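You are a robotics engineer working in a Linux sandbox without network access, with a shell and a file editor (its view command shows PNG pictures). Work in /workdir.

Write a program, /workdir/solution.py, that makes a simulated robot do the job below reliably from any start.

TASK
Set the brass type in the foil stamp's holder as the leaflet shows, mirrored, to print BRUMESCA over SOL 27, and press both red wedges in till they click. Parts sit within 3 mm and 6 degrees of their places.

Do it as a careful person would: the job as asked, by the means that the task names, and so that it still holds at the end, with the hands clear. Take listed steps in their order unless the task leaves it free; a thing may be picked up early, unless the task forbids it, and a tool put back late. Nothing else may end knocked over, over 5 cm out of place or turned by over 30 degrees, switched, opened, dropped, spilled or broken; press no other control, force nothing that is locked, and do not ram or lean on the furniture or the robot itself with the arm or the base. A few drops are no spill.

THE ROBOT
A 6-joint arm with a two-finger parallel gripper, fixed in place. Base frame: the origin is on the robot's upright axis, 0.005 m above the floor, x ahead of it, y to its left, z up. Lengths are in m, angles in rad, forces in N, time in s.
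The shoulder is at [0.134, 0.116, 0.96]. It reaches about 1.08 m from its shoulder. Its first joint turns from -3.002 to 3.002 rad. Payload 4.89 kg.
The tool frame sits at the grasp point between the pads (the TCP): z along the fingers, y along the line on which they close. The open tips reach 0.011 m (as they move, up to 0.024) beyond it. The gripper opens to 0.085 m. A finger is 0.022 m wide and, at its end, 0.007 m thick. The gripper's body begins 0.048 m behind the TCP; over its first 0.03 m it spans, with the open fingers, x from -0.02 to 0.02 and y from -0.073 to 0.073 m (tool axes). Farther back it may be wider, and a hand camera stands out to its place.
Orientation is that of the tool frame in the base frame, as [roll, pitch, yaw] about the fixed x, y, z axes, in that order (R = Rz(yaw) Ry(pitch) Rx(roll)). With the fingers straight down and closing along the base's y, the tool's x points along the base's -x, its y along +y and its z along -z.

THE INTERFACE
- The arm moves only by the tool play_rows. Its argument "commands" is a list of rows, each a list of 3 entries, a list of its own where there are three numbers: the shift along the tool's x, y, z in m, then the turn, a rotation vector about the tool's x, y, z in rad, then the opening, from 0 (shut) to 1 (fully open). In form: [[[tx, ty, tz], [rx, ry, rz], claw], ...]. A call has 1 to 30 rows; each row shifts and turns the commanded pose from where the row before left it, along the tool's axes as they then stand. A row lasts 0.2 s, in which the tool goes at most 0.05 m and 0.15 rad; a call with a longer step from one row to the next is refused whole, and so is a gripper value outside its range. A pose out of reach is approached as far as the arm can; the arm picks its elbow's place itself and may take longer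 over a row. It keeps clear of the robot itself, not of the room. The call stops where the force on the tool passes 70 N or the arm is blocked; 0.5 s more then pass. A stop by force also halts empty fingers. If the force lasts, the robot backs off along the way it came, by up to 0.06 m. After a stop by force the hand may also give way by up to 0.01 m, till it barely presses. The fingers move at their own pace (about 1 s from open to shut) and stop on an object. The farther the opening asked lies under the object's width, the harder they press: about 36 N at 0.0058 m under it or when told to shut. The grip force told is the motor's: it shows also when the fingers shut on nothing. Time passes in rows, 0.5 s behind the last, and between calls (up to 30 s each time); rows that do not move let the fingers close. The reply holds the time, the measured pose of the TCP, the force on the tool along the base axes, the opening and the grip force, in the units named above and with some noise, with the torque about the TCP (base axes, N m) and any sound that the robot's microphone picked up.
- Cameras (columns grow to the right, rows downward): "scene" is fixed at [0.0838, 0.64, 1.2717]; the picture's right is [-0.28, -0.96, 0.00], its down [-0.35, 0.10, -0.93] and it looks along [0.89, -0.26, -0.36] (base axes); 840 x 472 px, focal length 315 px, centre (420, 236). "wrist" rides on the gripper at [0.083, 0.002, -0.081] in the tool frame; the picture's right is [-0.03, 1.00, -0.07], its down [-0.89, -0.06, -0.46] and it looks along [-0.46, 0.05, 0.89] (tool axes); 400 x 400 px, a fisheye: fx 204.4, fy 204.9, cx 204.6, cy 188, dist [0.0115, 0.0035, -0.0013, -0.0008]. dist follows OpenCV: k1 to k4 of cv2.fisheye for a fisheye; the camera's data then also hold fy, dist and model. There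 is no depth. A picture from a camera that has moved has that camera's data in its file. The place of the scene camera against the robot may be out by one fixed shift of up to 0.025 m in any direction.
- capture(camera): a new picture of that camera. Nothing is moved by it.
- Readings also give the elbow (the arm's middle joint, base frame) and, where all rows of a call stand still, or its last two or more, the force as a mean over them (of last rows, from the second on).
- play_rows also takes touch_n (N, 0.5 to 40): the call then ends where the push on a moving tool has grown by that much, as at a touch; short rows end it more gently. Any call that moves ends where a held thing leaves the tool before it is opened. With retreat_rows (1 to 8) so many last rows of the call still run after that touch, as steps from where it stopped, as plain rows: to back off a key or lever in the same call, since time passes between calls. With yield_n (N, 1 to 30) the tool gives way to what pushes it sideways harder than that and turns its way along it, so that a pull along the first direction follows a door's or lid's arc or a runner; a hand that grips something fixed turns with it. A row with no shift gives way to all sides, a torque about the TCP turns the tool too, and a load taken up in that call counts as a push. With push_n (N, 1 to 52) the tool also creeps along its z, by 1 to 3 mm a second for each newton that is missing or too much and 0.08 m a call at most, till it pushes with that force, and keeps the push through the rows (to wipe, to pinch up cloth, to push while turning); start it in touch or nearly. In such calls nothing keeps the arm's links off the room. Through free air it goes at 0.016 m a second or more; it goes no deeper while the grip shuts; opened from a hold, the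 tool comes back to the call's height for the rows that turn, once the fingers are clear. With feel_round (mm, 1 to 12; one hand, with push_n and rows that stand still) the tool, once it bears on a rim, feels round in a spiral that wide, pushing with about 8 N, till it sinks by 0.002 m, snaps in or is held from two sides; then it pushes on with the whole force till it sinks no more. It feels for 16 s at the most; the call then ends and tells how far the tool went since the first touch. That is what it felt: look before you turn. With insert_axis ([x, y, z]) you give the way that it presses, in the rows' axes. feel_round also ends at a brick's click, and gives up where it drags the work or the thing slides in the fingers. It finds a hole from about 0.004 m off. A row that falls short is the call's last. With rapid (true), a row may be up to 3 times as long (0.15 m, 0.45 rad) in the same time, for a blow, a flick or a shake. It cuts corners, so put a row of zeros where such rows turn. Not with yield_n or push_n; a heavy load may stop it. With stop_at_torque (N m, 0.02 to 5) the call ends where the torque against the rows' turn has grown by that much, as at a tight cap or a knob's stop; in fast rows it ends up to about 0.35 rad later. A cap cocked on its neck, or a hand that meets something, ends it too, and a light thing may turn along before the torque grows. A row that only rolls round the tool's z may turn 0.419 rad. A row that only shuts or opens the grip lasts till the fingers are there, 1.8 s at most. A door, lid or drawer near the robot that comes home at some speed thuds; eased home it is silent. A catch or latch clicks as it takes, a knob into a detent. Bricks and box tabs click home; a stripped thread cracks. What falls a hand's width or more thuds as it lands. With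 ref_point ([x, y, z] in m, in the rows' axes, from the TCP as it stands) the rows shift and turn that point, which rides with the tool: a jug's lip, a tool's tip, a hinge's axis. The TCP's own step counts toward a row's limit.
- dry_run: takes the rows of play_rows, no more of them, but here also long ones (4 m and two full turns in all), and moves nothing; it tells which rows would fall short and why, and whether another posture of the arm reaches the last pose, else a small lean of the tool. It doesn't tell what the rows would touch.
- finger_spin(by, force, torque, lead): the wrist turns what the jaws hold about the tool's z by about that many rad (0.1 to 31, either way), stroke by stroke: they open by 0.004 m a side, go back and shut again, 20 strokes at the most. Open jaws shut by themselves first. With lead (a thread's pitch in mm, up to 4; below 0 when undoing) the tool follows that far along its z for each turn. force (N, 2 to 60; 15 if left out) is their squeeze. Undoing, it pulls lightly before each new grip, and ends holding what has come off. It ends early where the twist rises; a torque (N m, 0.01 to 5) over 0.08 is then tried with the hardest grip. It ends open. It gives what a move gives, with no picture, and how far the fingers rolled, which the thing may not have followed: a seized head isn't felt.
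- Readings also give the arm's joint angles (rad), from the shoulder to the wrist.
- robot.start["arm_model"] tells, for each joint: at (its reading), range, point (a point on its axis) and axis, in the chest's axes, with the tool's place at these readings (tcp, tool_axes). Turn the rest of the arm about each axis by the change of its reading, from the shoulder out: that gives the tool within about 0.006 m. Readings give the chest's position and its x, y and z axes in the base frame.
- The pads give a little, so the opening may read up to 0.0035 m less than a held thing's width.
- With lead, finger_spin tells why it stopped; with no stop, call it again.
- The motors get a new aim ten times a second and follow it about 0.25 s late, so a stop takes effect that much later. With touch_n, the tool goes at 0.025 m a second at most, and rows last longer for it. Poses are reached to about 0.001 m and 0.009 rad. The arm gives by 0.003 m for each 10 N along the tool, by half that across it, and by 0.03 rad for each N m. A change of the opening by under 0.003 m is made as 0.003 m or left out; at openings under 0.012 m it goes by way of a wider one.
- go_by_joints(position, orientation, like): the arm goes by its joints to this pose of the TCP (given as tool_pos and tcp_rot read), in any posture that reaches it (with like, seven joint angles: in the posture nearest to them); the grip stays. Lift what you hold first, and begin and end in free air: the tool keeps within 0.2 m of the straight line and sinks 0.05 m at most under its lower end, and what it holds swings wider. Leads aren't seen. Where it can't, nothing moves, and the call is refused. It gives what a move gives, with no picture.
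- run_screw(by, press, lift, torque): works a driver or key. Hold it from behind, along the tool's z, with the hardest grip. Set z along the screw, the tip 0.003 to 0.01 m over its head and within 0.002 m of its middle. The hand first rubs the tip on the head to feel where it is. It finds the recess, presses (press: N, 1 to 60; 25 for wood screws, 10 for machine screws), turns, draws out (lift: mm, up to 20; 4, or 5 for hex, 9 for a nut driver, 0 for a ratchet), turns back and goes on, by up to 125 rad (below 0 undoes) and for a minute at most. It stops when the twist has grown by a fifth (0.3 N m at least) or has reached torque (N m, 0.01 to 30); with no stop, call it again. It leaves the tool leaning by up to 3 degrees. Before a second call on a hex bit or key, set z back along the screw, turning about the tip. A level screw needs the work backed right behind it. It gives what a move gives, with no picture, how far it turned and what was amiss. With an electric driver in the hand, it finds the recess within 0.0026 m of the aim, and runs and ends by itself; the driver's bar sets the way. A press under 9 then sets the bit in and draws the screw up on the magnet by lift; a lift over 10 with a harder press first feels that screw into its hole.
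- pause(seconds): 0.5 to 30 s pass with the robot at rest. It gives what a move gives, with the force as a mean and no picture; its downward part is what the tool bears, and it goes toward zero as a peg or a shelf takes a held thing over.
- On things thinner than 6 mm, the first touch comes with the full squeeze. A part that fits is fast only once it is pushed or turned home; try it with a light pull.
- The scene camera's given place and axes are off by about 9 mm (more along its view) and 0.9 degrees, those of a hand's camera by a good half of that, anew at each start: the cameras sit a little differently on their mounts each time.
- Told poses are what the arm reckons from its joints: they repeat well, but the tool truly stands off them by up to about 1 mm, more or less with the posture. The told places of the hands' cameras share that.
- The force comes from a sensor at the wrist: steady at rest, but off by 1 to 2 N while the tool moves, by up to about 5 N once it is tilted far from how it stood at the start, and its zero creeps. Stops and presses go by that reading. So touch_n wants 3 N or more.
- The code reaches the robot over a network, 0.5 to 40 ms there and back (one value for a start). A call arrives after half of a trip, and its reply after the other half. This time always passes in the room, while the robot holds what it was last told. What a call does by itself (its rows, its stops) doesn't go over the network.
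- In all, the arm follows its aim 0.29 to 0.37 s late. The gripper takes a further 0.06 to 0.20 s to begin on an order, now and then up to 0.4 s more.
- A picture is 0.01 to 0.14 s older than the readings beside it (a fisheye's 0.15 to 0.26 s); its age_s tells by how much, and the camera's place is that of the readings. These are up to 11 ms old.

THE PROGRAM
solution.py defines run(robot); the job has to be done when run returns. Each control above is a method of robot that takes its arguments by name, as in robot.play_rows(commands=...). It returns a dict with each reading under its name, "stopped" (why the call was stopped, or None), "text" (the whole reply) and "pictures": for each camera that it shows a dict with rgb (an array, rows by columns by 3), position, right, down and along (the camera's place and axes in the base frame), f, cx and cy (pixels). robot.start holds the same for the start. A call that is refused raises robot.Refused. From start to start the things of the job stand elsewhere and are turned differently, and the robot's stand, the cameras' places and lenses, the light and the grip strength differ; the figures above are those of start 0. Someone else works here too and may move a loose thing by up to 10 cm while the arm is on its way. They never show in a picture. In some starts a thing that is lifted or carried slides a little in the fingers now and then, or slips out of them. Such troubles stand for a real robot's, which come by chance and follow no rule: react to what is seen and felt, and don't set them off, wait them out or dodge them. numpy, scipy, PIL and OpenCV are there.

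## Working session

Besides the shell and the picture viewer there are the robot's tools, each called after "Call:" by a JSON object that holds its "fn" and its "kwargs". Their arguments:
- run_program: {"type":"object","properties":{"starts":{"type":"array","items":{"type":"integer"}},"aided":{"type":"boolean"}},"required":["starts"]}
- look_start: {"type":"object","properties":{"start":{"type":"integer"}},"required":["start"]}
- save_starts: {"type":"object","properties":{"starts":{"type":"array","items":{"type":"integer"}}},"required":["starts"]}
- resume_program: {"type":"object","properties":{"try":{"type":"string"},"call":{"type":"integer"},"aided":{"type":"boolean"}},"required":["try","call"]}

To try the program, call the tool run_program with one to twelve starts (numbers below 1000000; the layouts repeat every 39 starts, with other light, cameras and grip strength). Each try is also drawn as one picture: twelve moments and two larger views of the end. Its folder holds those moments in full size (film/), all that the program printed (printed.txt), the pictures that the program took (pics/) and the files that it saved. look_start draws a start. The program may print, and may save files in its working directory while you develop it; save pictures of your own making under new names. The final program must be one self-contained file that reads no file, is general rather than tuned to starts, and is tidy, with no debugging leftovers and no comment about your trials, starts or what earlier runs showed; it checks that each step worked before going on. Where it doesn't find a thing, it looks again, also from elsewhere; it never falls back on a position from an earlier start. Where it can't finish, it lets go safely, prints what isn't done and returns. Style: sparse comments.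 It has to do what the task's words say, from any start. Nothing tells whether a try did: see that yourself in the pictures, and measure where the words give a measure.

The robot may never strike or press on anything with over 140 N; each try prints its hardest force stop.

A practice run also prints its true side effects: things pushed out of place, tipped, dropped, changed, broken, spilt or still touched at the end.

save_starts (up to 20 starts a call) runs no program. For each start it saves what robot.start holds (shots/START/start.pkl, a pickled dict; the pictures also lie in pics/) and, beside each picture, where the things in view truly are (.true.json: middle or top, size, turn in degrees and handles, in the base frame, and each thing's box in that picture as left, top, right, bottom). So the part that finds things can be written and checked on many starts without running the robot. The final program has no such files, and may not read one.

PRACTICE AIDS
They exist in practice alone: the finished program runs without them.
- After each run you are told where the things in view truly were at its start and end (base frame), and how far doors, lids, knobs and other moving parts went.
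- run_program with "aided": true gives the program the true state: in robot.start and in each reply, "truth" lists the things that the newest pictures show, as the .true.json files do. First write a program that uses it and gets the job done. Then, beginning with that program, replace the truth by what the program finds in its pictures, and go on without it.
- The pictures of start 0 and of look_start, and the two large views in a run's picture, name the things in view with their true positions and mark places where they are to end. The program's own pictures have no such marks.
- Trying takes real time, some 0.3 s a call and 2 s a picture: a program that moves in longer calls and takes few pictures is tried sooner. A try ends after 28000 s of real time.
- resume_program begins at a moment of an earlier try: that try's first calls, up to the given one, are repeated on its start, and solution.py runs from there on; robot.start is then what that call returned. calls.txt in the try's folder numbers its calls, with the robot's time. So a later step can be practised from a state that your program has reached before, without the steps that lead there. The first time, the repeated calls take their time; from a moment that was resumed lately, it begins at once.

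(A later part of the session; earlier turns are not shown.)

Call:
{"fn": "run_program", "kwargs": {"starts": [54,55,56], "aided": true}}

```text
start 54: the program ran to its end; ended at 349 s after 181 calls; force stops 0; side effects: none; picture: runs/039_start54/film.png
truly, at the start (base frame, m): letter b slug middle [0.616, 0.369, 0.743], turned 62.0 degrees; letter r slug middle [0.763, 0.465, 0.743], turned 138.0 degrees; letter u slug middle [0.561, 0.566, 0.743], turned 45.0 degrees; letter m slug middle [0.479, 0.408, 0.743], turned -22.0 degrees; letter e slug middle [0.231, 0.578, 0.743], turned 151.0 degrees; letter s slug middle [0.19, 0.571, 0.743], turned 67.0 degrees; letter c slug middle [0.115, 0.443, 0.743], turned 115.0 degrees; letter a slug middle [0.426, 0.458, 0.743], turned -66.0 degrees; letter s slug middle [0.389, 0.407, 0.743], turned 144.0 degrees; letter o slug middle [0.335, 0.365, 0.743], turned 147.0 degrees; letter l slug middle [0.415, 0.609, 0.743], turned 60.0 degrees; blank slug middle [0.237, 0.395, 0.74], turned 33.0 degrees; figure two slug middle [0.071, 0.643, 0.743], turned 110.0 degrees; figure seven slug middle [0.334, 0.485, 0.743], turned -12.0 degrees; locking wedge middle [0.042, 0.682, 0.739], turned -114.0 degrees; locking wedge middle [0.135, 0.527, 0.739], turned 23.0 degrees
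truly, at the end (base frame, m): letter b slug middle [0.616, 0.369, 0.743], turned 62.0 degrees; letter r slug middle [0.763, 0.465, 0.743], turned 138.0 degrees; letter u slug middle [0.561, 0.566, 0.743], turned 45.0 degrees; letter m slug middle [0.479, 0.408, 0.743], turned -22.0 degrees; letter e slug middle [0.231, 0.578, 0.743], turned 151.0 degrees; letter s slug middle [0.19, 0.571, 0.743], turned 67.0 degrees; letter c slug middle [0.115, 0.443, 0.743], turned 115.0 degrees; letter a slug middle [0.426, 0.458, 0.743], turned -66.0 degrees; letter s slug middle [0.389, 0.407, 0.743], turned 144.0 degrees; letter o slug middle [0.335, 0.365, 0.743], turned 147.0 degrees; letter l slug middle [0.54, 0.454, 0.743], turned -165.0 degrees; blank slug middle [0.278, 0.453, 0.74], turned -102.0 degrees; figure two slug middle [0.071, 0.643, 0.743], turned 110.0 degrees; figure seven slug middle [0.334, 0.485, 0.743], turned -12.0 degrees; locking wedge middle [0.042, 0.682, 0.739], turned -114.0 degrees; locking wedge middle [0.135, 0.527, 0.739], turned 23.0 degrees
Both lines are set and locked.

start 55: the program ran to its end; ended at 346 s after 181 calls; force stops 0; side effects: none; picture: runs/039_start55/film.png
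truly, at the start (base frame, m): letter b slug middle [0.781, 0.672, 0.761], turned -121.0 degrees; letter r slug middle [0.582, 0.424, 0.761], turned -49.0 degrees; letter u slug middle [0.442, 0.455, 0.761], turned 102.0 degrees; letter m slug middle [0.633, 0.377, 0.761], turned -60.0 degrees; letter e slug middle [0.497, 0.603, 0.761], turned 168.0 degrees; letter s slug middle [0.421, 0.413, 0.761], turned 109.0 degrees; letter c slug middle [0.52, 0.447, 0.761], turned 109.0 degrees; letter a slug middle [0.312, 0.501, 0.761], turned 53.0 degrees; letter s slug middle [0.74, 0.455, 0.761], turned -2.0 degrees; letter o slug middle [0.25, 0.56, 0.761], turned -117.0 degrees; letter l slug middle [0.546, 0.389, 0.761], turned -2.0 degrees; blank slug middle [0.558, 0.595, 0.758], turned 116.0 degrees; figure two slug middle [0.274, 0.406, 0.761], turned 43.0 degrees; figure seven slug middle [0.685, 0.584, 0.761], turned 98.0 degrees; locking wedge middle [0.197, 0.474, 0.757], turned 163.0 degrees; locking wedge middle [0.208, 0.615, 0.757], turned 76.0 degrees
truly, at the end (base frame, m): letter b slug middle [0.781, 0.672, 0.761], turned -121.0 degrees; letter r slug middle [0.582, 0.424, 0.761], turned -49.0 degrees; letter u slug middle [0.442, 0.455, 0.761], turned 102.0 degrees; letter m slug middle [0.633, 0.377, 0.761], turned -60.0 degrees; letter e slug middle [0.497, 0.603, 0.761], turned 168.0 degrees; letter s slug middle [0.421, 0.413, 0.761], turned 109.0 degrees; letter c slug middle [0.52, 0.447, 0.761], turned 109.0 degrees; letter a slug middle [0.312, 0.501, 0.761], turned 53.0 degrees; letter s slug middle [0.74, 0.455, 0.761], turned -2.0 degrees; letter o slug middle [0.25, 0.56, 0.761], turned -117.0 degrees; letter l slug middle [0.493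, 0.391, 0.761], turned -24.0 degrees; blank slug middle [0.603, 0.544, 0.757], turned 141.0 degrees; figure two slug middle [0.274, 0.406, 0.761], turned 43.0 degrees; figure seven slug middle [0.685, 0.584, 0.761], turned 98.0 degrees; locking wedge middle [0.208, 0.615, 0.757], turned 76.0 degrees; figure four slug middle [0.689, 0.509, 0.761], turned -148.0 degrees
Both lines are set and locked.

start 56: the program ran to its end; ended at 307 s after 160 calls; force stops 0; side effects: none; picture: runs/039_start56/film.png
truly, at the start (base frame, m): letter b slug middle [0.693, -0.606, 0.743], turned 6.0 degrees; letter r slug middle [0.636, -0.666, 0.743], turned 74.0 degrees; letter u slug middle [0.768, -0.231, 0.743], turned -179.0 degrees; letter m slug middle [0.6, -0.373, 0.743], turned 137.0 degrees; letter e slug middle [0.725, -0.7, 0.743], turned -126.0 degrees; letter s slug middle [0.875, -0.069, 0.743], turned -102.0 degrees; letter c slug middle [0.759, -0.067, 0.743], turned 109.0 degrees; letter a slug middle [0.63, -0.407, 0.743], turned -169.0 degrees; letter s slug middle [0.709, -0.196, 0.743], turned -75.0 degrees; letter o slug middle [0.646, -0.563, 0.743], turned 163.0 degrees; letter l slug middle [0.822, -0.586, 0.743], turned 127.0 degrees; blank slug middle [0.674, -0.499, 0.741], turned -153.0 degrees; figure two slug middle [0.6, -0.536, 0.743], turned 49.0 degrees; figure seven slug middle [0.69, -0.241, 0.743], turned 120.0 degrees; locking wedge middle [0.567, -0.476, 0.74], turned -117.0 degrees; locking wedge middle [0.828, -0.506, 0.74], turned 16.0 degrees
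truly, at the end (base frame, m): letter b slug middle [0.693, -0.606, 0.743], turned 6.0 degrees; letter r slug middle [0.636, -0.666, 0.743], turned 74.0 degrees; letter u slug middle [0.768, -0.231, 0.743], turned -179.0 degrees; letter m slug middle [0.6, -0.373, 0.743], turned 137.0 degrees; letter e slug middle [0.725, -0.7, 0.743], turned -126.0 degrees; letter s slug middle [0.875, -0.069, 0.743], turned -102.0 degrees; letter c slug middle [0.759, -0.067, 0.743], turned 109.0 degrees; letter a slug middle [0.63, -0.407, 0.743], turned -169.0 degrees; letter s slug middle [0.709, -0.196, 0.743], turned -75.0 degrees; letter o slug middle [0.646, -0.563, 0.743], turned 163.0 degrees; letter l slug middle [0.67, -0.432, 0.742], turned 127.0 degrees; blank slug middle [0.666, -0.311, 0.741], turned 113.0 degrees; figure two slug middle [0.6, -0.536, 0.743], turned 49.0 degrees; figure seven slug middle [0.69, -0.241, 0.743], turned 120.0 degrees; locking wedge middle [0.567, -0.476, 0.74], turned -117.0 degrees; locking wedge middle [0.828, -0.506, 0.74], turned 16.0 degrees
Both lines are set and locked.
```

```bash
cd /workdir; grep -h "RIM\|SAYS\|CRASH\|Error\|inspect" runs/039_*/notes.txt | cut -c1-130
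```

```text
    RIM carve_ #26 0.012 [ 0.6  2.1 89.2] [('blank slug', 0)]
  inspect #26 blank  [-118.9 -170.1    9. ] [0. 0. 1.] [('blank slug', [0.1, 0.4, 0.6], 0)] 18
  inspect #31 blank  [ -76.9 -120.5   10. ] [ 0. -1.  0.] [('blank slug', [0.2, 0.3, 0.6], 90)] 18
    RIM carve_ #37 0.034 [  0.1   0.8 110. ] [('blank slug', 180)]
  inspect #37 blank  [ -62.5 -119.6    9. ] [0. 0. 1.] [('blank slug', [-0.6, -0.0, 0.6], 180)] 18
    RIM carve_ #43 0.046 [ 0.6 -0.4 89.7] [('blank slug', 180)]
  inspect #43 blank  [ -63.1 -134.9    9. ] [0. 0. 1.] [('blank slug', [-0.6, 0.2, 0.6], 180)] 18
    RIM carve_ #49 0.032 [ 1.3  0.1 90.8] [('blank slug', 180)]
  inspect #49 blank  [ -92.4 -105.     9. ] [0. 0. 1.] [('blank slug', [-0.4, -0.0, 0.6], 180)] 18
  inspect #50 L  [ 5.7 78.6 12. ] [0. 0. 1.] [('letter l slug', [-0.5, 0.8, 0.6], 0)] 18
  inspect #56 slug  [162.8 -46.   10. ] [ 0. -1.  0.] [('letter l slug', [0.6, -0.1, 0.6], 90)] 18
  inspect #61 slug  [162.2 -45.1  12. ] [ 0.  0. -1.] [('letter l slug', [-0.8, -0.1, 0.6], 180)] 18
  SAYS #62 Both lines are set and locked. [247.8 -14.9  85. ] 346.8 f[-0.7, -0.7, 0.5] w0.04 
    RIM carve_ #26 0.023 [ 0.4  0.1 89.9] [('blank slug', 0)]
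  inspect #26 blank  [125.8  60.5   9. ] [0. 0. 1.] [('blank slug', [-0.9, 0.2, 0.8], 0)] 18
  inspect #31 blank  [177.8  30.3  10. ] [0. 1. 0.] [('blank slug', [-0.2, -0.3, 0.8], 90)] 18
  inspect #36 blank  [177.3  29.6  10. ] [0. 1. 0.] [('blank slug', [0.3, 0.1, 0.8], 90)] 18
    RIM carve_ #42 0.126 [-0.5 -0.5 90.2] []
  inspect #42 blank  [176.3  29.6   9. ] [ 0.  0. -1.] [] 18
  inspect #48 blank  [177.8  15.1   8. ] [-1.  0.  0.] [('blank slug', [-0.1, -0.4, 0.8], 90)] 18
  inspect #49 L  [ 140.6 -145.3   12. ] [0. 0. 1.] [('letter l slug', [-0.4, 0.2, 0.8], 0)] 18
  inspect #57 slug  [  88.6 -150.6   10. ] [ 0. -1.  0.] [('letter l slug', [0.3, 0.7, 0.8], 90)] 18
  inspect #63 slug  [  88.8 -151.2   12. ] [ 0.  0. -1.] [('letter l slug', [0.4, -1.0, 0.8], 180)] 18
    RIM carve_ #64 0.053 [ 1.3 -0.2 90.3] [('letter l slug', 180)]
  SAYS #64 Both lines are set and locked. [142.5 -68.1  85.2] 344.2 f[0.6, 0.3, -0.1] w0.0399 
    RIM carve_ #20 0.012 [-1.7 -1.  89.6] [('blank slug', 0)]
  inspect #20 blank  [ 94.1 -81.1   9. ] [0. 0. 1.] [('blank slug', [-1.1, -0.6, -0.4], 0)] 18
  inspect #25 blank  [ -62.4 -106.1   10. ] [0. 1. 0.] [('blank slug', [-0.3, 0.5, -0.4], 90)] 18
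    RIM carve_ #31 0.105 [ 0.2  0.5 90.1] [('blank slug', 180)]
  inspect #31 blank  [ -62.4 -105.4    9. ] [ 0.  0. -1.] [('blank slug', [-0.5, 0.4, -0.4], 180)] 20
  inspect #36 blank  [ -63.1 -105.1   10. ] [0. 1. 0.] [('blank slug', [-0.2, 0.1, -0.4], 90)] 20
    RIM carve_ #42 0.01 [ 1.1 -1.6 90.4] [('blank slug', 0)]
  inspect #42 blank  [ -92.5 -104.5    9. ] [0. 0. 1.] [('blank slug', [-0.1, -0.6, -0.4], 0)] 18
  inspect #43 L  [167.8  74.5  12. ] [0. 0. 1.] [('letter l slug', [-0.4, -0.6, 0.6], 0)] 18
  inspect #46 L  [  71.9 -105.3   12. ] [0. 0. 1.] [('letter l slug', [-0.2, 0.6, 0.6], 0)] 18
  inspect #54 slug  [ 27.5 -89.6  10. ] [0. 1. 0.] [('letter l slug', [0.3, -0.5, -0.4], 90)] 18
  SAYS #54 Both lines are set and locked. [-2.2 54.7 67.8] 305.3 f[0.5, -0.4, -0.3] w0.04 
```

```bash
cd /workdir && wc -l dev/p[0-9]*.py && cat dev/build.sh && cat dev/p9_job.py
```

```text
   10 dev/p0_head.py
  152 dev/p1_arm.py
  162 dev/p2_cam.py
  166 dev/p3_holder.py
  107 dev/p4_type.py
   82 dev/p5_solid.py
   80 dev/p6_survey.py
  242 dev/p7_bench.py
  155 dev/p8_plan.py
  525 dev/p9_job.py
 1681 total
#!/bin/bash
cd /workdir
python3 - "$@" <<'P'
import sys,glob
parts=sorted(glob.glob('dev/p[0-9]*.py'))
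txt=[open(p).read().rstrip('\n') for p in parts]
lib=txt[0]+'\n\n'+'\n\n\n'.join(txt[1:])+'\n'
open('dev/lib.py','w').write(lib)
open('solution.py','w').write(lib+''.join('\n\n'+open(p).read() for p in sys.argv[1:]))
P
python3 -m py_compile solution.py
LINES = ([*"BRUMESCA", WEDGE], [*"SOL", BLANK, *"27", WEDGE])
PITCH = 0.0162
SLOTS = [(sort, np.array([((len(line) - 1) / 2 - i) * PITCH, y, PLATE[2] + rest_height(sort, np.eye(3))]))
         for line, (y, _) in zip(LINES, CHANNELS) for i, sort in enumerate(line)]
LOOKING = 0.04


def may_be(part, sort):
    return part.sort == sort or (part.sort == SLUG and (sort != BLANK or part.askew))


def toppled(sort, R):
    return sort == SLUG and abs(R[2, 2]) < 0.5


class Searcher:
    """Moves the camera over the bench and works out what lies there."""

    def __init__(self, rig):
        self.rig, self.arm = rig, rig.arm
        self.bench = Bench(rig.arm, rig.holder, rig.leaflet)
        self.held = self.hold = self.held_width = None
        self.barred = []

    def travel(self, p, R, rest=0):
        poses = self.bench.route((p, R), self.held)
        if self.arm.play(poses + poses[-1:] * rest):
            if self.held and not self.holding():
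                raise Trouble("it has slipped out of the fingers")
            self.barred.append(p)
            raise Trouble("the arm was stopped")

    def holding(self):
        return self.held is not None and self.arm.width > max(self.held_width - 0.0055, 0.006)

    def follow_held(self):
        self.held.p, self.held.R = self.arm.p + self.arm.R @ self.hold[0], self.arm.R @ self.hold[1]

    def look(self, p, R):
        self.travel(p, R, rest=2)
        view = self.rig.picture()
        if self.held:
            self.follow_held()
        self.bench.update(view, self.held)
        return view

    def rise(self):
        return self.arm.go(above(self.bench, self.arm.aim_p), step=0.015)

    def viewpoint(self, target, offset, floor=0.068):
        camera, bench = self.rig.camera, self.bench
        self.arm.opening = LOOKING
        clear = camera.clear_of_hand(LOOKING, 0.003)
        around = grid(target, np.eye(3), 3, 3, min(0.022, 0.17 * offset[2])).reshape(-1, 3)
        for eye, R in bench.vantage(target, offset):
            p = eye - R @ camera.place
            p[2] = max(p[2], bench.level + floor)
            in_view = map_coordinates(clear, camera.pixels((around - p) @ R).T[::-1], order=0).all()
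            if in_view and all(norm(p - place) > 0.05 for place in self.barred) and bench.gap(p, R, LOOKING) > 0.008:
                return p, R
        return None

    def look_at(self, target, offset):
        pose = self.viewpoint(target, offset)
        return pose and self.look(*pose)

    def look_down(self, target, attempt=0):
        return self.look_at(target, turn(2, 2.4 * attempt) @ [0.03 * (attempt > 0), 0, 0.13])

    def survey(self, y, height):
        """Looks along the bench's front, and into the corners on both sides of the leaflet."""
        bench = self.bench
        middle = bench.local(bench.leaflet[:3])[0] / 2
        for place in ((middle + 0.31, y + 0.2), (0.29, y), (0.1, y), (-0.1, y), (-0.3, y), (middle - 0.32, y + 0.2)):
            self.look_at(bench.point(*place, 0.012), bench.axes @ [0, -0.05, height])

    def likeness(self, part, sort):
        """How promising a patch looks as a part of this sort."""
        if part.sort:
            score = 1.0 if may_be(part, sort) else (0.28 - 0.02 * part.moves) * (part.sort in (BLANK, SLUG))
        elif sort == WEDGE:
            score = 0.8
        else:
            if part.readings is None:
                part.readings = read_face(part.view, part.p + FIELD * UP, shifts=10)
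            best = part.readings[0][0]
            score = max([2 * r[0] - best for r in part.readings if r[3] == sort] + [min(1.15 - best, 0.55)])
        return score - 0.1 * norm(self.bench.local(part.p)) - 0.08 * min(part.failures, 6)

    def inspect(self, part):
        """Looks at a part from close by to find its sort and pose."""
        bench, failures = self.bench, part.failures
        part.sort, part.askew, part.failures = None, False, failures + 1
        top = self.look_down(part.p, failures)
        if top is None:
            return
        beside = bench.beside_holder(part.p)
        if beside > 0.005 and not self.read_type(part, top) and part in bench.loose:
            self.read_shape(part, top)
        leaning = part.sort in STROKES and bench.beside_holder(part.p + corners(SLUG) @ part.R.T).min() < -0.003
        if leaning or (part.sort is None and part in bench.loose and (beside < 0.008 + 0.008 * failures or failures > 1)):
            self.read_askew(part, top)
        if part.sort:
            part.failures = failures
            bench.forget(part, 0.014)
            bench.loose.append(part)

    def read_type(self, part, top):
        if part.colour == "brass":
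            face = np.array([*part.p[:2], self.bench.level + rest_height(SLUG, np.eye(3)) + FIELD])
            score, middle, R, sort = read_face(top, face, shifts=10)[0]
            if score > 0.78:
                part.sort, part.p, part.R = sort, middle - FIELD * UP, R
        return part.sort

    def side_views(self, p, yaw):
        """Slanting views from both ends of a heading, the robot's end first."""
        side = turn(2, yaw)[:, 0]
        side = side * np.sign(side @ (self.arm.shoulder - p))
        for offset in (0.12 * side, -0.12 * side, turn(2, 0.6) @ side * 0.1):
            view = self.look_at(p, offset + 0.13 * UP)
            if view is not None:
                yield view

    def read_shape(self, part, top):
        bench, sorts, before = self.bench, [WEDGE] if part.colour == "red" else [BLANK, SLUG], part.R
        p, yaw = square_up(bench.single_out(top, part), sorts[0], np.array([*part.p[:2], bench.level + 0.009]))
        poses = resting_poses(sorts, p, yaw, bench.level)
        fits = [[fit_solid(top, *pose) for pose in poses]]
        for quarter in (0, np.pi / 2):
            tries = []
            for view in self.side_views(p, yaw + quarter):
                bench.single_out(view, part)
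                tries.append([fit_solid(view, *pose) for pose in poses])
                if min(fit[0] for fit in tries[-1]) < 0.5:
                    break
            fits += sorted(tries, key=lambda row: min(fit[0] for fit in row))[:1]
        misfits, middles = (np.array([[fit[k] for fit in row] for row in fits]) for k in (0, 1))
        weights = np.maximum(misfits.min(axis=1), 0.3) ** -2
        scatter = norm(middles - np.average(middles, axis=0, weights=weights), axis=2)
        costs = np.average(misfits + 200 * np.minimum(scatter, 0.004), axis=0, weights=weights)
        order = np.argsort(costs)
        good = [row[order[0]] for row in fits if row[order[0]][0] < 0.65 + 0.1 * (part.failures > 1)]
        if len(good) >= 2 and all(norm(fit[1] - good[0][1]) < 0.005 for fit in good):
            part.sort, (_, part.p, part.R) = poses[order[0]][0], good[0]
        rivals = [fits[0][i] for i in order if toppled(poses[i][0], poses[i][2]) and costs[i] < costs.min() + 0.36]
        if toppled(part.sort, part.R):
            self.find_face(part, part.p, part.R)
        elif rivals and rivals[0][0] < (1.2 if part.sort else 0.75):
            self.find_face(part, *rivals[0][1:])
        if part.sort == BLANK:
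            if self.foot_is_up(part) if part.R[2, 2] > 0.5 else before is not None and before[:, 2] @ part.R[:, 2] < -0.5:
                part.R = part.R @ turn(0, np.pi)

    def foot_is_up(self, part):
        """Looks from close above whether a standing blank shows the chamfered rim of its foot."""
        pose = self.bench.setbacks and self.viewpoint(part.p, 0.09 * UP, floor=0.0)
        if not pose:
            return False
        self.travel(above(self.bench, pose[0]), pose[1])
        view = self.look(*pose)
        self.rise()
        misfit, p, R = fit_solid(self.bench.single_out(view, part), BLANK, part.p, part.R)
        return misfit < 1 and norm((view.eye - p)[:2]) < 0.012 and rim_shade(view, p, R) > 0.06 + 0.005 * part.moves

    def find_face(self, part, p, R):
        """Looks at the ends of what may be a toppled slug: it has its letter at one, and the other is plain."""
        bench, middle, axis = self.bench, p - 0.00075 * R[:, 2], R[:, 2]
        contrast = {}
        for view in self.side_views(middle, heading(axis)):
            end = int(np.sign((view.eye - middle) @ axis))
            face = grid(middle + end * 0.01125 * axis, R, 9, 11, 0.001)
            sight_lines = bench.local(np.linspace(face, view.eye, 60)).reshape(-1, 3)
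            free = view.sample(np.float32(bench.single_out(view, part).free), face)[0].mean()
            if free > 0.9 and bench.holder_distance(sight_lines).min() > 0.001:
                contrast[end] = np.log(view.sample(view.grey, face)[0] + 10).std()
            if len(contrast) == 2 or (toppled(part.sort, part.R) and contrast.get(end, 1) < 0.08):
                break
        if contrast.get(-1, 0.1) > contrast.get(1, 0.1):
            p, R = 2 * middle - p, R @ turn(0, np.pi)
        if toppled(part.sort, part.R) or max(contrast.values(), default=0) > 0.15:
            part.sort, part.p, part.R = SLUG, p, R

    def read_askew(self, part, top):
        """The rough place of a part that lies on or against the holder: where all views leave room for one."""
        bench = self.bench
        groups = [[top]] + [list(islice(self.side_views(part.p, bench.holder[3] + yaw), 2)) for yaw in (0, np.pi / 2)]
        radius, p = bench.carve(groups, part)
        if radius < 0.004:
            bench.forget(part)
        else:
            part.sort, shape = (WEDGE, WEDGE) if part.colour == "red" else (SLUG, BLANK)
            part.p, part.R, part.askew = p, turn(2, square_up(top, shape, p)[1]), True

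    def find(self, sort):
        """The next part to handle for a sort: one of that sort, or a toppled slug that may be."""
        for looks, least, sweep in ((3, 0.45, None), (8, 0.3, (0.04, 0.19)), (12, 0.2, (-0.06, 0.18)), (25, -1, (-0.12, 0.22))):
            if sweep:
                self.survey(*sweep)
            tried = []
            for _ in range(looks):
                parts = [part for part in self.bench.loose if part.colour == colour_of(sort) and part not in tried]
                part = max(parts, key=lambda part: self.likeness(part, sort), default=None)
                if part is None or self.likeness(part, sort) < least:
                    break
                tried.append(part)
                self.inspect(part)
                if may_be(part, sort):
                    return part
                if least < 0.3 and part.sort in (BLANK, SLUG) and part.moves < 3:
                    # The blank and a slug on its face look alike until they are laid over.
                    part.sort, part.R = SLUG, part.R @ turn(0, np.pi * (part.R[2, 2] > 0.5))
                    part.p[2] = self.bench.level + rest_height(SLUG, part.R)
                    return part
        raise Missing("it is not to be seen")


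class Setter(Searcher):
    """Fills the slots in their order and locks each line."""

    def __init__(self, rig):
        super().__init__(rig)
        self.locked = self.clicks_before = 0

    def track(self, view, part, turning=True):
        """Where a part is now, given about where it should be; None if it is not there."""
        if part.sort in STROKES:
            score, middle, _ = fit_face(view, part.sort, part.p + FIELD * part.R[:, 2], part.R)
            if score > 0.7:
                return middle - FIELD * part.R[:, 2]
        else:
            misfit, p, _ = fit_solid(view, part.sort, part.p, part.R, turning)
            if misfit < 0.7:
                return p
        errors, seen = outline_errors(view, part.sort, part.p, part.R)
        return part.p if np.sum(seen & (abs(errors) < 2.5)) >= 0.35 * seen.sum() else None

    def sight(self, part, p, R):
        """Goes above a pose and checks that the part is still there; returns how far off it seems."""
        view = self.look(above(self.bench, p), R)
        middle = part.p if part.askew else self.track(self.bench.single_out(view, part), part)
        if middle is not None and norm(middle - part.p) < 0.004:
            return middle - part.p
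        # Glare can hide a part from this one pose, so a second attempt goes by the closer look alone.
        if not part.failures:
            raise Trouble("it is no longer where it was seen")
        return np.zeros(3)

    def take(self, part, grasp):
        arm = self.arm
        arm.opening = grasp.opening
        goal = grasp.p + 0.5 * self.sight(part, grasp.p, grasp.R) - 0.5 * ROOM * part.askew * UP
        resting = arm.force
        for _ in range(3):
            met = arm.reach(goal, grasp.R, step=0.003, touch_n=6 + 5 * min(part.failures, 2))
            if not met or norm(arm.force - resting) > 3:
                break
        if met:
            if arm.p[2] > goal[2] + 0.004:
                raise Trouble("the fingers met something on the way down")
            arm.shift(0.001 * UP)
        middle, axes = hold_of(part, grasp)
        self.hold = middle + (goal - arm.p) @ grasp.R * [1, 0, 1], axes
        arm.grip(0.0 if grasp.rough else grasp.width - 0.007, rest=1)
        if arm.width < 0.008 or not (grasp.rough or -0.004 < arm.width - grasp.width < 0.003):
            if part.askew:
                self.bench.missed_at.append(part.p)
            arm.grip(grasp.opening)
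            raise Trouble("the fingers did not close on it squarely")
        self.held, self.held_width = part, arm.width
        if self.rise() or not self.holding():
            raise Trouble("it did not lift")

    def release(self, slack):
        self.follow_held()
        self.arm.grip(self.arm.width + slack, rest=1)
        self.held = None
        self.rise()

    def lay_aside(self, R=None):
        """Stands the held part on a free spot, with the tool tilted like R."""
        arm, bench, part = self.arm, self.bench, self.held
        opening = arm.width + SLACK
        for _ in range(3):
            goal = landing(bench, part, self.hold, levelled(arm.aim_R) if R is None else R, opening, bench.free_spots(part))
            if goal is None:
                break
            p, R = goal
            self.look(above(bench, p), R)
            if bench.gap(p, R, opening, part) > 0:
                if not arm.reach(p + 0.01 * UP, R, step=0.004, touch_n=6):
                    arm.shift(-0.022 * UP, step=0.0015, touch_n=4)
                self.release(SLACK)
                part.p[2] = bench.level + 0.011
                return
        raise Trouble("there is no room to put it down")

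    def holder_in(self, view):
        pose, agreement = fit_holder(view, self.bench.holder, firm=(300, 300, 3e4, 100))
        return pose if agreement > 0.4 and norm(pose[:2] - self.bench.holder[:2]) < 0.004 else self.bench.holder

    def insert(self, place):
        """Lowers the held part into the channel a little short of its place and slides it up to the line."""
        arm, bench, part = self.arm, self.bench, self.held
        along, across = bench.axes.T[:2]
        R = bench.axes @ self.hold[1].T
        run_in = 0.0006 if part.sort == WEDGE else 0.004
        view = self.look(above(bench, bench.point(*place) - run_in * along - R @ self.hold[0]), R)
        p = self.track(view, part, turning=False)
        if p is None or abs((p - part.p) @ along) > 0.0028 or not self.holding():
            raise Trouble("it has slid in the fingers")
        seat = from_frame(self.holder_in(view), place) - R @ self.hold[0] - 0.5 * along * ((p - part.p) @ along)
        for back, aside in ((0, 0), (0, 0.0009), (0, -0.0009), (0.0015, 0), (0.0015, 0.0018), (0.0015, -0.0018)):
            entry = seat - (run_in + back) * along + aside * across
            arm.reach(entry + 0.012 * UP, R, step=0.004, touch_n=7)
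            arm.reach(entry - 0.009 * UP, R, step=0.0016, touch_n=7)
            if arm.p[2] - seat[2] < (0.0045 if part.sort == WEDGE else 0.003):
                break
        else:
            raise Trouble("it does not go into the channel")
        if part.sort != WEDGE:
            arm.shift(0.0012 * UP)
            arm.shift(along * ((seat - arm.p) @ along + 0.0007), step=0.0016, touch_n=4)
        self.release(0.008)

    def sits(self, view, index):
        """Whether a view shows the right part, the right way round, in a slot."""
        sort, place = SLOTS[index]
        holder = self.holder_in(view)
        p, axes = from_frame(holder, place), turn(2, holder[3])
        if sort in STROKES:
            score, middle, R, read = read_face(view, p + FIELD * UP, shifts=5)[0]
            good, middle = score > 0.7 and read == sort, middle - FIELD * UP
        elif index < max(len(self.bench.set) - 1, self.locked):
            return view.sample(view.depths[colour_of(sort)], grid(p + 0.009 * UP, axes, 3, 3, 0.003))[0].mean() > 0
        else:
            others = [(part.sort, part.p, part.R) for i, part in enumerate(self.bench.set) if i != index]
            view.free = view.clear & ~self.bench.cover(view, others, 3)
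            score, middle, R = fit_solid(view, sort, p, axes)
            good = score < 0.9
        facing = R[:, 0] @ axes[:, 0]
        return good and norm(middle - p) < 0.0026 and (abs(facing) if sort in REVERSIBLE else facing) > np.cos(0.1)

    def confirm(self, index):
        views = (self.look_down(self.bench.point(*SLOTS[index][1]), attempt) for attempt in range(3))
        return any(view is not None and self.sits(view, index) for view in views)

    def proofread(self):
        """Checks what is set; in the open line, the parts from the first wrong one on count as loose again."""
        bench = self.bench
        indices = [i for i in range(len(bench.set)) if i < self.locked or SLOTS[i][0] != WEDGE]
        view = self.look_down(np.mean([bench.set[i].p for i in indices], axis=0)) if indices else None
        for index in indices:
            if not (view is not None and self.sits(view, index) or self.confirm(index)):
                if index >= self.locked:
                    self.unset(index)
                    return False
                # Locked type cannot move, so something lies on it.
                bench.loose += [Part(colour, bench.set[index].p, bench.set[index].view) for colour in ("brass", "red")]
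        return True

    def unset(self, index):
        self.bench.loose += self.bench.set[index:]
        del self.bench.set[index:]

    def press(self):
        """Presses the line's wedge with the shut fingers till it clicks."""
        arm, bench = self.arm, self.bench
        head = bench.set[-1].p - SET_BACK * bench.axes[:, 0] + (0.012 + tip_reach(0)) * UP
        R = min((pointing(bench.holder[3] + yaw) for yaw in (0, np.pi)), key=lambda R: abs(arm.posture(head, R)[5]))
        arm.opening = 0.0
        self.travel(above(bench, head), R, rest=4)
        arm.reach(head - 0.008 * UP, R, step=0.002, touch_n=4)
        if abs(arm.p[2] - head[2]) < 0.005:
            for force in (15, 28, 40, 52):
                if arm.clicks == self.clicks_before:
                    arm.play([(arm.aim_p, arm.aim_R)] * 8, push_n=force)
        arm.shift(0.04 * UP, step=0.015)
        self.rise()
        if arm.clicks == self.clicks_before:
            self.unset(len(bench.set) - 1)
            raise Trouble("it did not click")
        self.locked = len(bench.set)

    def drag(self, part, p, R, way):
        """Draws a part over the bench under the fingertips."""
        arm = self.arm
        arm.opening = 0.0
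        self.sight(part, p, R)
        if arm.reach(p - 0.006 * UP, R, step=0.002, touch_n=4) and arm.p[2] < p[2] + 0.005:
            arm.shift(-0.002 * UP, rest=2)
            arm.shift(way, step=0.003, touch_n=12)
            part.p = part.p + (arm.p - p) * [1, 1, 0]
        self.rise()

    def move(self, part):
        """Stands a part up or takes it to a free spot; one that is hard to grasp is drawn out first."""
        plan = plan_move(self.bench, part, ROOM)
        awkward = plan is None or part.failures > 2
        pull = plan_drag(self.bench, part) if awkward and not part.askew and part.moves % 3 < 2 else None
        if pull:
            self.drag(part, *pull)
        else:
            plan = plan or plan_move(self.bench, part, -0.004)
            if plan is None:
                part.moves += 1
                raise Trouble("the hand cannot get at it")
            self.take(part, plan[0])
            self.lay_aside(plan[1])
        part.moves += 1

    def clear_holder(self):
        """Takes one stray part off the holder; False if there is none."""
        bench = self.bench
        strays = [part for part in bench.loose if bench.beside_holder(part.p) < -0.005 and part.failures < 4]
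        for part in sorted(strays, key=lambda part: bench.local(part.p)[0]):
            if part in bench.loose:
                self.inspect(part)
            if part in bench.loose and part.askew:
                part.failures += 1
                self.move(part)
                part.failures = 0
                return True
        return False

    def fill_slot(self):
        """Sets the next part, or brings it a step nearer to being set."""
        bench, index = self.bench, len(self.bench.set)
        sort, place = SLOTS[index]
        part = self.find(sort)
        grasp = setting_grasp(bench, part) if part.sort == sort and part.failures < 2 else None
        try:
            self.take(part, grasp) if grasp else self.move(part)
        except Trouble:
            part.failures += 1
            raise
        part.failures = 0
        if grasp:
            self.clicks_before = self.arm.clicks
            self.insert(place)
            if self.arm.clicks == self.clicks_before and not self.confirm(index):
                raise Trouble("it does not sit in its place")
            part.p, part.R = bench.point(*place), bench.axes
            bench.set.append(part)
            bench.forget(part, 0.014)

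    def recover(self):
        """Gets the hand up and empty after a setback."""
        arm, bench = self.arm, self.bench
        if self.held and not self.holding():
            self.follow_held()
            lost, self.held = self.held, None
            bench.forget(lost)
            bench.missed_at.clear()
            if lost.colour == "red":
                # A wedge that has fallen onto a red mark would pass for the mark.
                bench.loose += [Part("red", mark, lost.view) for mark in bench.marks[self.locked > 0:]
                                if norm((mark - lost.p)[:2]) < 0.08]
            self.rise()
            self.look_at(np.array([*lost.p[:2], bench.level]), 0.2 * UP)
        elif arm.p[2] < bench.level + 0.066:
            self.rise()
        if self.held:
            self.lay_aside()

    def work(self):
        steps, reason, unsettled = Counter(), "it cannot be brought into its place", False
        while self.locked < len(SLOTS):
            index = len(self.bench.set)
            steps[index] += 1
            if steps[index] > 24:
                raise Trouble(reason)
            try:
                if unsettled:
                    self.recover()
                    self.proofread()
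                    unsettled = False
                elif index > self.locked and SLOTS[index - 1][0] == WEDGE:
                    if self.proofread():
                        self.press()
                elif not self.clear_holder():
                    self.fill_slot()
            except (Trouble, self.rig.robot.Refused) as trouble:
                reason, unsettled = str(trouble), True
                self.bench.setbacks += 1
                print(f"{SLOTS[min(index, len(SLOTS) - 1)][0]}: {reason}")
                steps[index] += 4 * isinstance(trouble, Missing)

    def final_check(self):
        """Reads both locked lines once more."""
        view = self.look_at(self.bench.point(0, 0, 0.02), 0.14 * UP)
        wrong = [sort for index, (sort, _) in enumerate(SLOTS)
                 if sort != WEDGE and not (view is not None and self.sits(view, index) or self.confirm(index))]
        if wrong:
            raise Trouble(f"{', '.join(wrong)} cannot be read in the locked lines")

    def put_down(self):
        """Empties the hand on a free spot or, failing that, on whatever is under it."""
        try:
            self.recover()
        except (Trouble, self.rig.robot.Refused):
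            if self.holding():
                self.arm.shift((self.bench.level + 0.02 - self.arm.p[2]) * UP, step=0.002, touch_n=4)
                self.release(SLACK)


def run(robot):
    rig, setter = Rig(robot), None
    try:
        views = rig.locate()
        setter = Setter(rig)
        for view in views:
            setter.bench.update(view)
        setter.survey(-0.02, 0.21)
        setter.work()
        setter.final_check()
        print("Both lines are set and locked.")
    except (Trouble, robot.Refused) as trouble:
        done, locked = (len(setter.bench.set), setter.locked) if setter else (0, 0)
        print(f"Not done: {trouble}.")
        print("Still to set:", ", ".join(sort for sort, _ in SLOTS[done:]) or "nothing")
        print("Wedges still to press:", sum(sort == WEDGE for sort, _ in SLOTS[locked:]))
        if setter:
            setter.put_down()
    rig.arm.shift(0.08 * UP, rest=1)
```

```bash
cd /workdir && cat dev/p5_solid.py dev/p6_survey.py
```

```text
# A part's frame: at its middle, x along the line of type, y towards the letter's top, z out of the face or head.
BLANK, WEDGE, SLUG = "blank", "wedge", "slug"
REVERSIBLE = ("S", "O", BLANK, WEDGE)
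FIELD = 0.0105


def colour_of(sort):
    return "red" if sort == WEDGE else "brass"


@lru_cache(maxsize=None)
def corners(sort):
    profile = {WEDGE: [(0.008, 0.0105), (0.008, -0.002), (0.004, -0.0105)],
               BLANK: [(0.008, 0.009), (0.008, -0.009)]}.get(sort, [(0.008, FIELD), (0.008, -0.012)])
    return np.array([(side * x, y, z) for x, z in profile for side in (-1, 1) for y in (-0.01, 0.01)])


def rest_height(sort, R):
    depths = -corners(sort) @ R[2]
    return (depths if sort == WEDGE else abs(depths)).max()


def attitudes(sort):
    if sort == WEDGE:
        return [turn(1, np.pi / 2 - 0.1), np.eye(3), turn(0, np.pi / 2), turn(0, np.pi)]
    return [turn(0, np.pi * (sort == SLUG)), turn(1, np.pi / 2), turn(0, np.pi / 2)]


def outline(view, sort, p, R):
    uv = view.pixels(p + corners(sort) @ R.T)
    middle = uv.mean(axis=0)
    a = uv[cv2.convexHull(uv.astype(np.float32), returnPoints=False).ravel()] - middle
    normals = (np.roll(a, -1, axis=0) - a)[:, ::-1] * [1, -1]
    angles = np.linspace(0, 2 * np.pi, 48, endpoint=False)
    spokes = np.column_stack([np.cos(angles), np.sin(angles)])
    return middle + spokes / (spokes @ normals.T / (np.sum(normals * a, axis=1) + 1e-12)).max(axis=1)[:, None]


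def outline_errors(view, sort, p, R):
    """How far inside its colour's patch each point of a part's outline lies, in pixels, and which can be judged."""
    at = outline(view, sort, p, R).T[::-1]
    return map_coordinates(view.depths[colour_of(sort)], at, order=1), map_coordinates(view.free, at, order=0)


def fit_solid(view, sort, p, R, turning=True):
    """Slides and turns a part onto its outline: misfit in pixels, middle and axes."""
    seen = outline_errors(view, sort, p, R)[1]
    if seen.sum() < 14:
        return 2.5, p, R

    def posed(x):
        return p + [x[0], x[1], 0], turn(2, 100 * x[2] * turning) @ R

    def residual(x):
        return outline_errors(view, sort, *posed(x))[0][seen] - 150 * x[3]

    x = np.zeros(4)
    for scale, rounds in ((3.0, 3), (0.7, 2)):
        x = solve(residual, x, scale, (x * [1, 1, 1, 0], np.full(4, 1000.0)), rounds, 1e-4)
    return (float(np.mean(np.minimum(abs(residual(x)), 2.5))), *posed(x))


def square_up(view, sort, near):
    """A part's middle, and the heading of one of its sides."""
    fits = [fit_solid(view, sort, near, turn(2, yaw) @ attitudes(sort)[0]) for yaw in np.arange(6) * np.pi / 6]
    _, p, R = min(fits, key=lambda fit: fit[0])
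    return p, heading(R[:, 1])


def resting_poses(sorts, p, yaw, ground):
    return [(sort, np.array([p[0], p[1], ground + rest_height(sort, R)]), turn(2, yaw + quarter * np.pi / 2) @ R)
            for sort in sorts for R in attitudes(sort) for quarter in range(4 if sort == WEDGE else 2)]


def rim_shade(view, p, R):
    """How much darker than its middle a standing blank's top is just inside its outline."""
    sides = [R @ turn(2, quarter * np.pi / 2) for quarter in range(4)]
    strips = [grid(p + axes @ [half, 0, 0.0085], axes, 29, 41, 0.00025) for axes, half in zip(sides, (0.0075, 0.0095) * 2)]
    colours = view.sample(view.rgb, np.vstack(strips))[0].mean(axis=0)
    pure = np.column_stack([colours[4:8].mean(axis=0), colours[-5:].mean(axis=0)])
    brass, bench = np.linalg.lstsq(pure, colours.T, rcond=None)[0]
    return np.interp(np.sum(1 - bench) - 5, np.arange(len(bench)), 1 - brass - bench)
BENCH_GUESS = 0.74


class Rig:
    """The arm with its hand camera, and the holder as they have found it."""

    def __init__(self, robot):
        self.robot, self.arm = robot, Arm(robot)
        self.camera = Camera(robot.start["pictures"]["wrist"], self.arm.p, self.arm.R)
        self.holder = self.leaflet = None

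    def picture(self):
        rgb = self.robot.capture(camera="wrist")["pictures"]["wrist"]["rgb"]
        return View(self.camera, rgb, self.arm.p, self.arm.R, self.arm.width)

    def view_from(self, p, R):
        self.arm.go(p, R, rest=1)
        return self.picture()

    def polar(self, bearing, distance, height):
        return self.arm.shoulder * [1, 1, 0] + turn(2, bearing) @ [distance, 0, height]

    def find_holder(self, swivel):
        ahead = heading(self.arm.p - self.arm.shoulder)
        for bearings in (ahead + np.array([0, 0.5, -0.5]), np.linspace(-0.7, 1.6, 6), np.linspace(1.4, -0.5, 5)):
            guesses = []
            for bearing in np.clip(bearings + swivel, -0.95, 1.75):
                view = self.view_from(self.polar(bearing, 0.62, BENCH_GUESS + 0.28), pointing(bearing + np.pi, -0.3))
                score, pose = match_holder(view, self.polar(bearing, 0.72, BENCH_GUESS), 0.8,
                                           bearing + np.radians(np.arange(-150, 20, 4)), 0.003)
                pose, agreement = fit_holder(view, pose)
                guesses.append((score + agreement, pose))
            for _, pose in sorted(guesses, key=lambda g: -g[0])[:2]:
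                bearing = np.clip(heading(pose[:3] - self.arm.shoulder), -0.95, 1.75)
                view = self.view_from(self.polar(bearing, 0.66, BENCH_GUESS + 0.24), pointing(bearing + np.pi, -0.25))
                score, pose = match_holder(view, np.array([*pose[:2], BENCH_GUESS]), 0.36,
                                           pose[3] + np.radians(np.arange(-8, 9, 2)), 0.002)
                pose, agreement = fit_holder(view, pose)
                if score > 0.5 and agreement > 0.5:
                    return pose
        raise Trouble("the holder is not to be seen")

    def feel_bench(self, pose):
        """The bench's height, from a light touch on the holder's plate."""
        arm = self.arm
        arm.opening = 0.0
        arm.go(from_frame(pose, [0.081, CHANNELS[1][0], 0.065]), pointing(pose[3] - np.pi / 2), rest=4)
        touched = arm.shift(-0.05 * UP, step=0.0015, touch_n=4)
        height = arm.p[2] - tip_reach(0) - PLATE[2]
        arm.shift(0.05 * UP)
        if not touched or abs(height - pose[2]) > 0.015:
            raise Trouble("the holder's plate is not where it was seen")
        return height

    def locate(self):
        """Finds the holder and the leaflet and calibrates the camera on them; returns the views taken."""
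        for swivel in (0, 0.3, -0.3):
            self.camera.correct(np.zeros(6))
            try:
                return self.measure(self.find_holder(swivel / 2), swivel)
            except Trouble as trouble:
                print(trouble)
        raise Trouble("the holder and the leaflet could not be located")

    def measure(self, pose, swivel):
        views, poses = [], []
        for yaw, height in ((0, 0.13), (-1.57, 0.1), (-0.8, 0.08), (1.57, 0.1), (0.8, 0.08), (0, 0.07)):
            R = pointing(pose[3] - np.pi / 2 + np.clip(yaw + swivel, -1.57, 1.57))
            views.append(self.view_from(pose[:3] + height * UP - 0.02 * R[:, 0], R))
            guess = match_holder(views[-1], pose[:3], 0.3, [pose[3]], 0.0015)[1]
            poses.append(fit_holder(views[-1], guess, (6, 4, 3, 2))[0])
            pose = poses[0]
        pose, _ = calibrate(views, poses, np.median([p[2] for p in poses]))
        self.holder, misfit = calibrate(views, [pose] * len(views), self.feel_bench(pose))
        if misfit > 0.6:
            raise Trouble("the views of the holder do not agree")
        self.leaflet, contrast = find_leaflet(views, self.holder)
        if contrast < 0.2:
            raise Trouble("the leaflet is not to be seen")
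        return views
```

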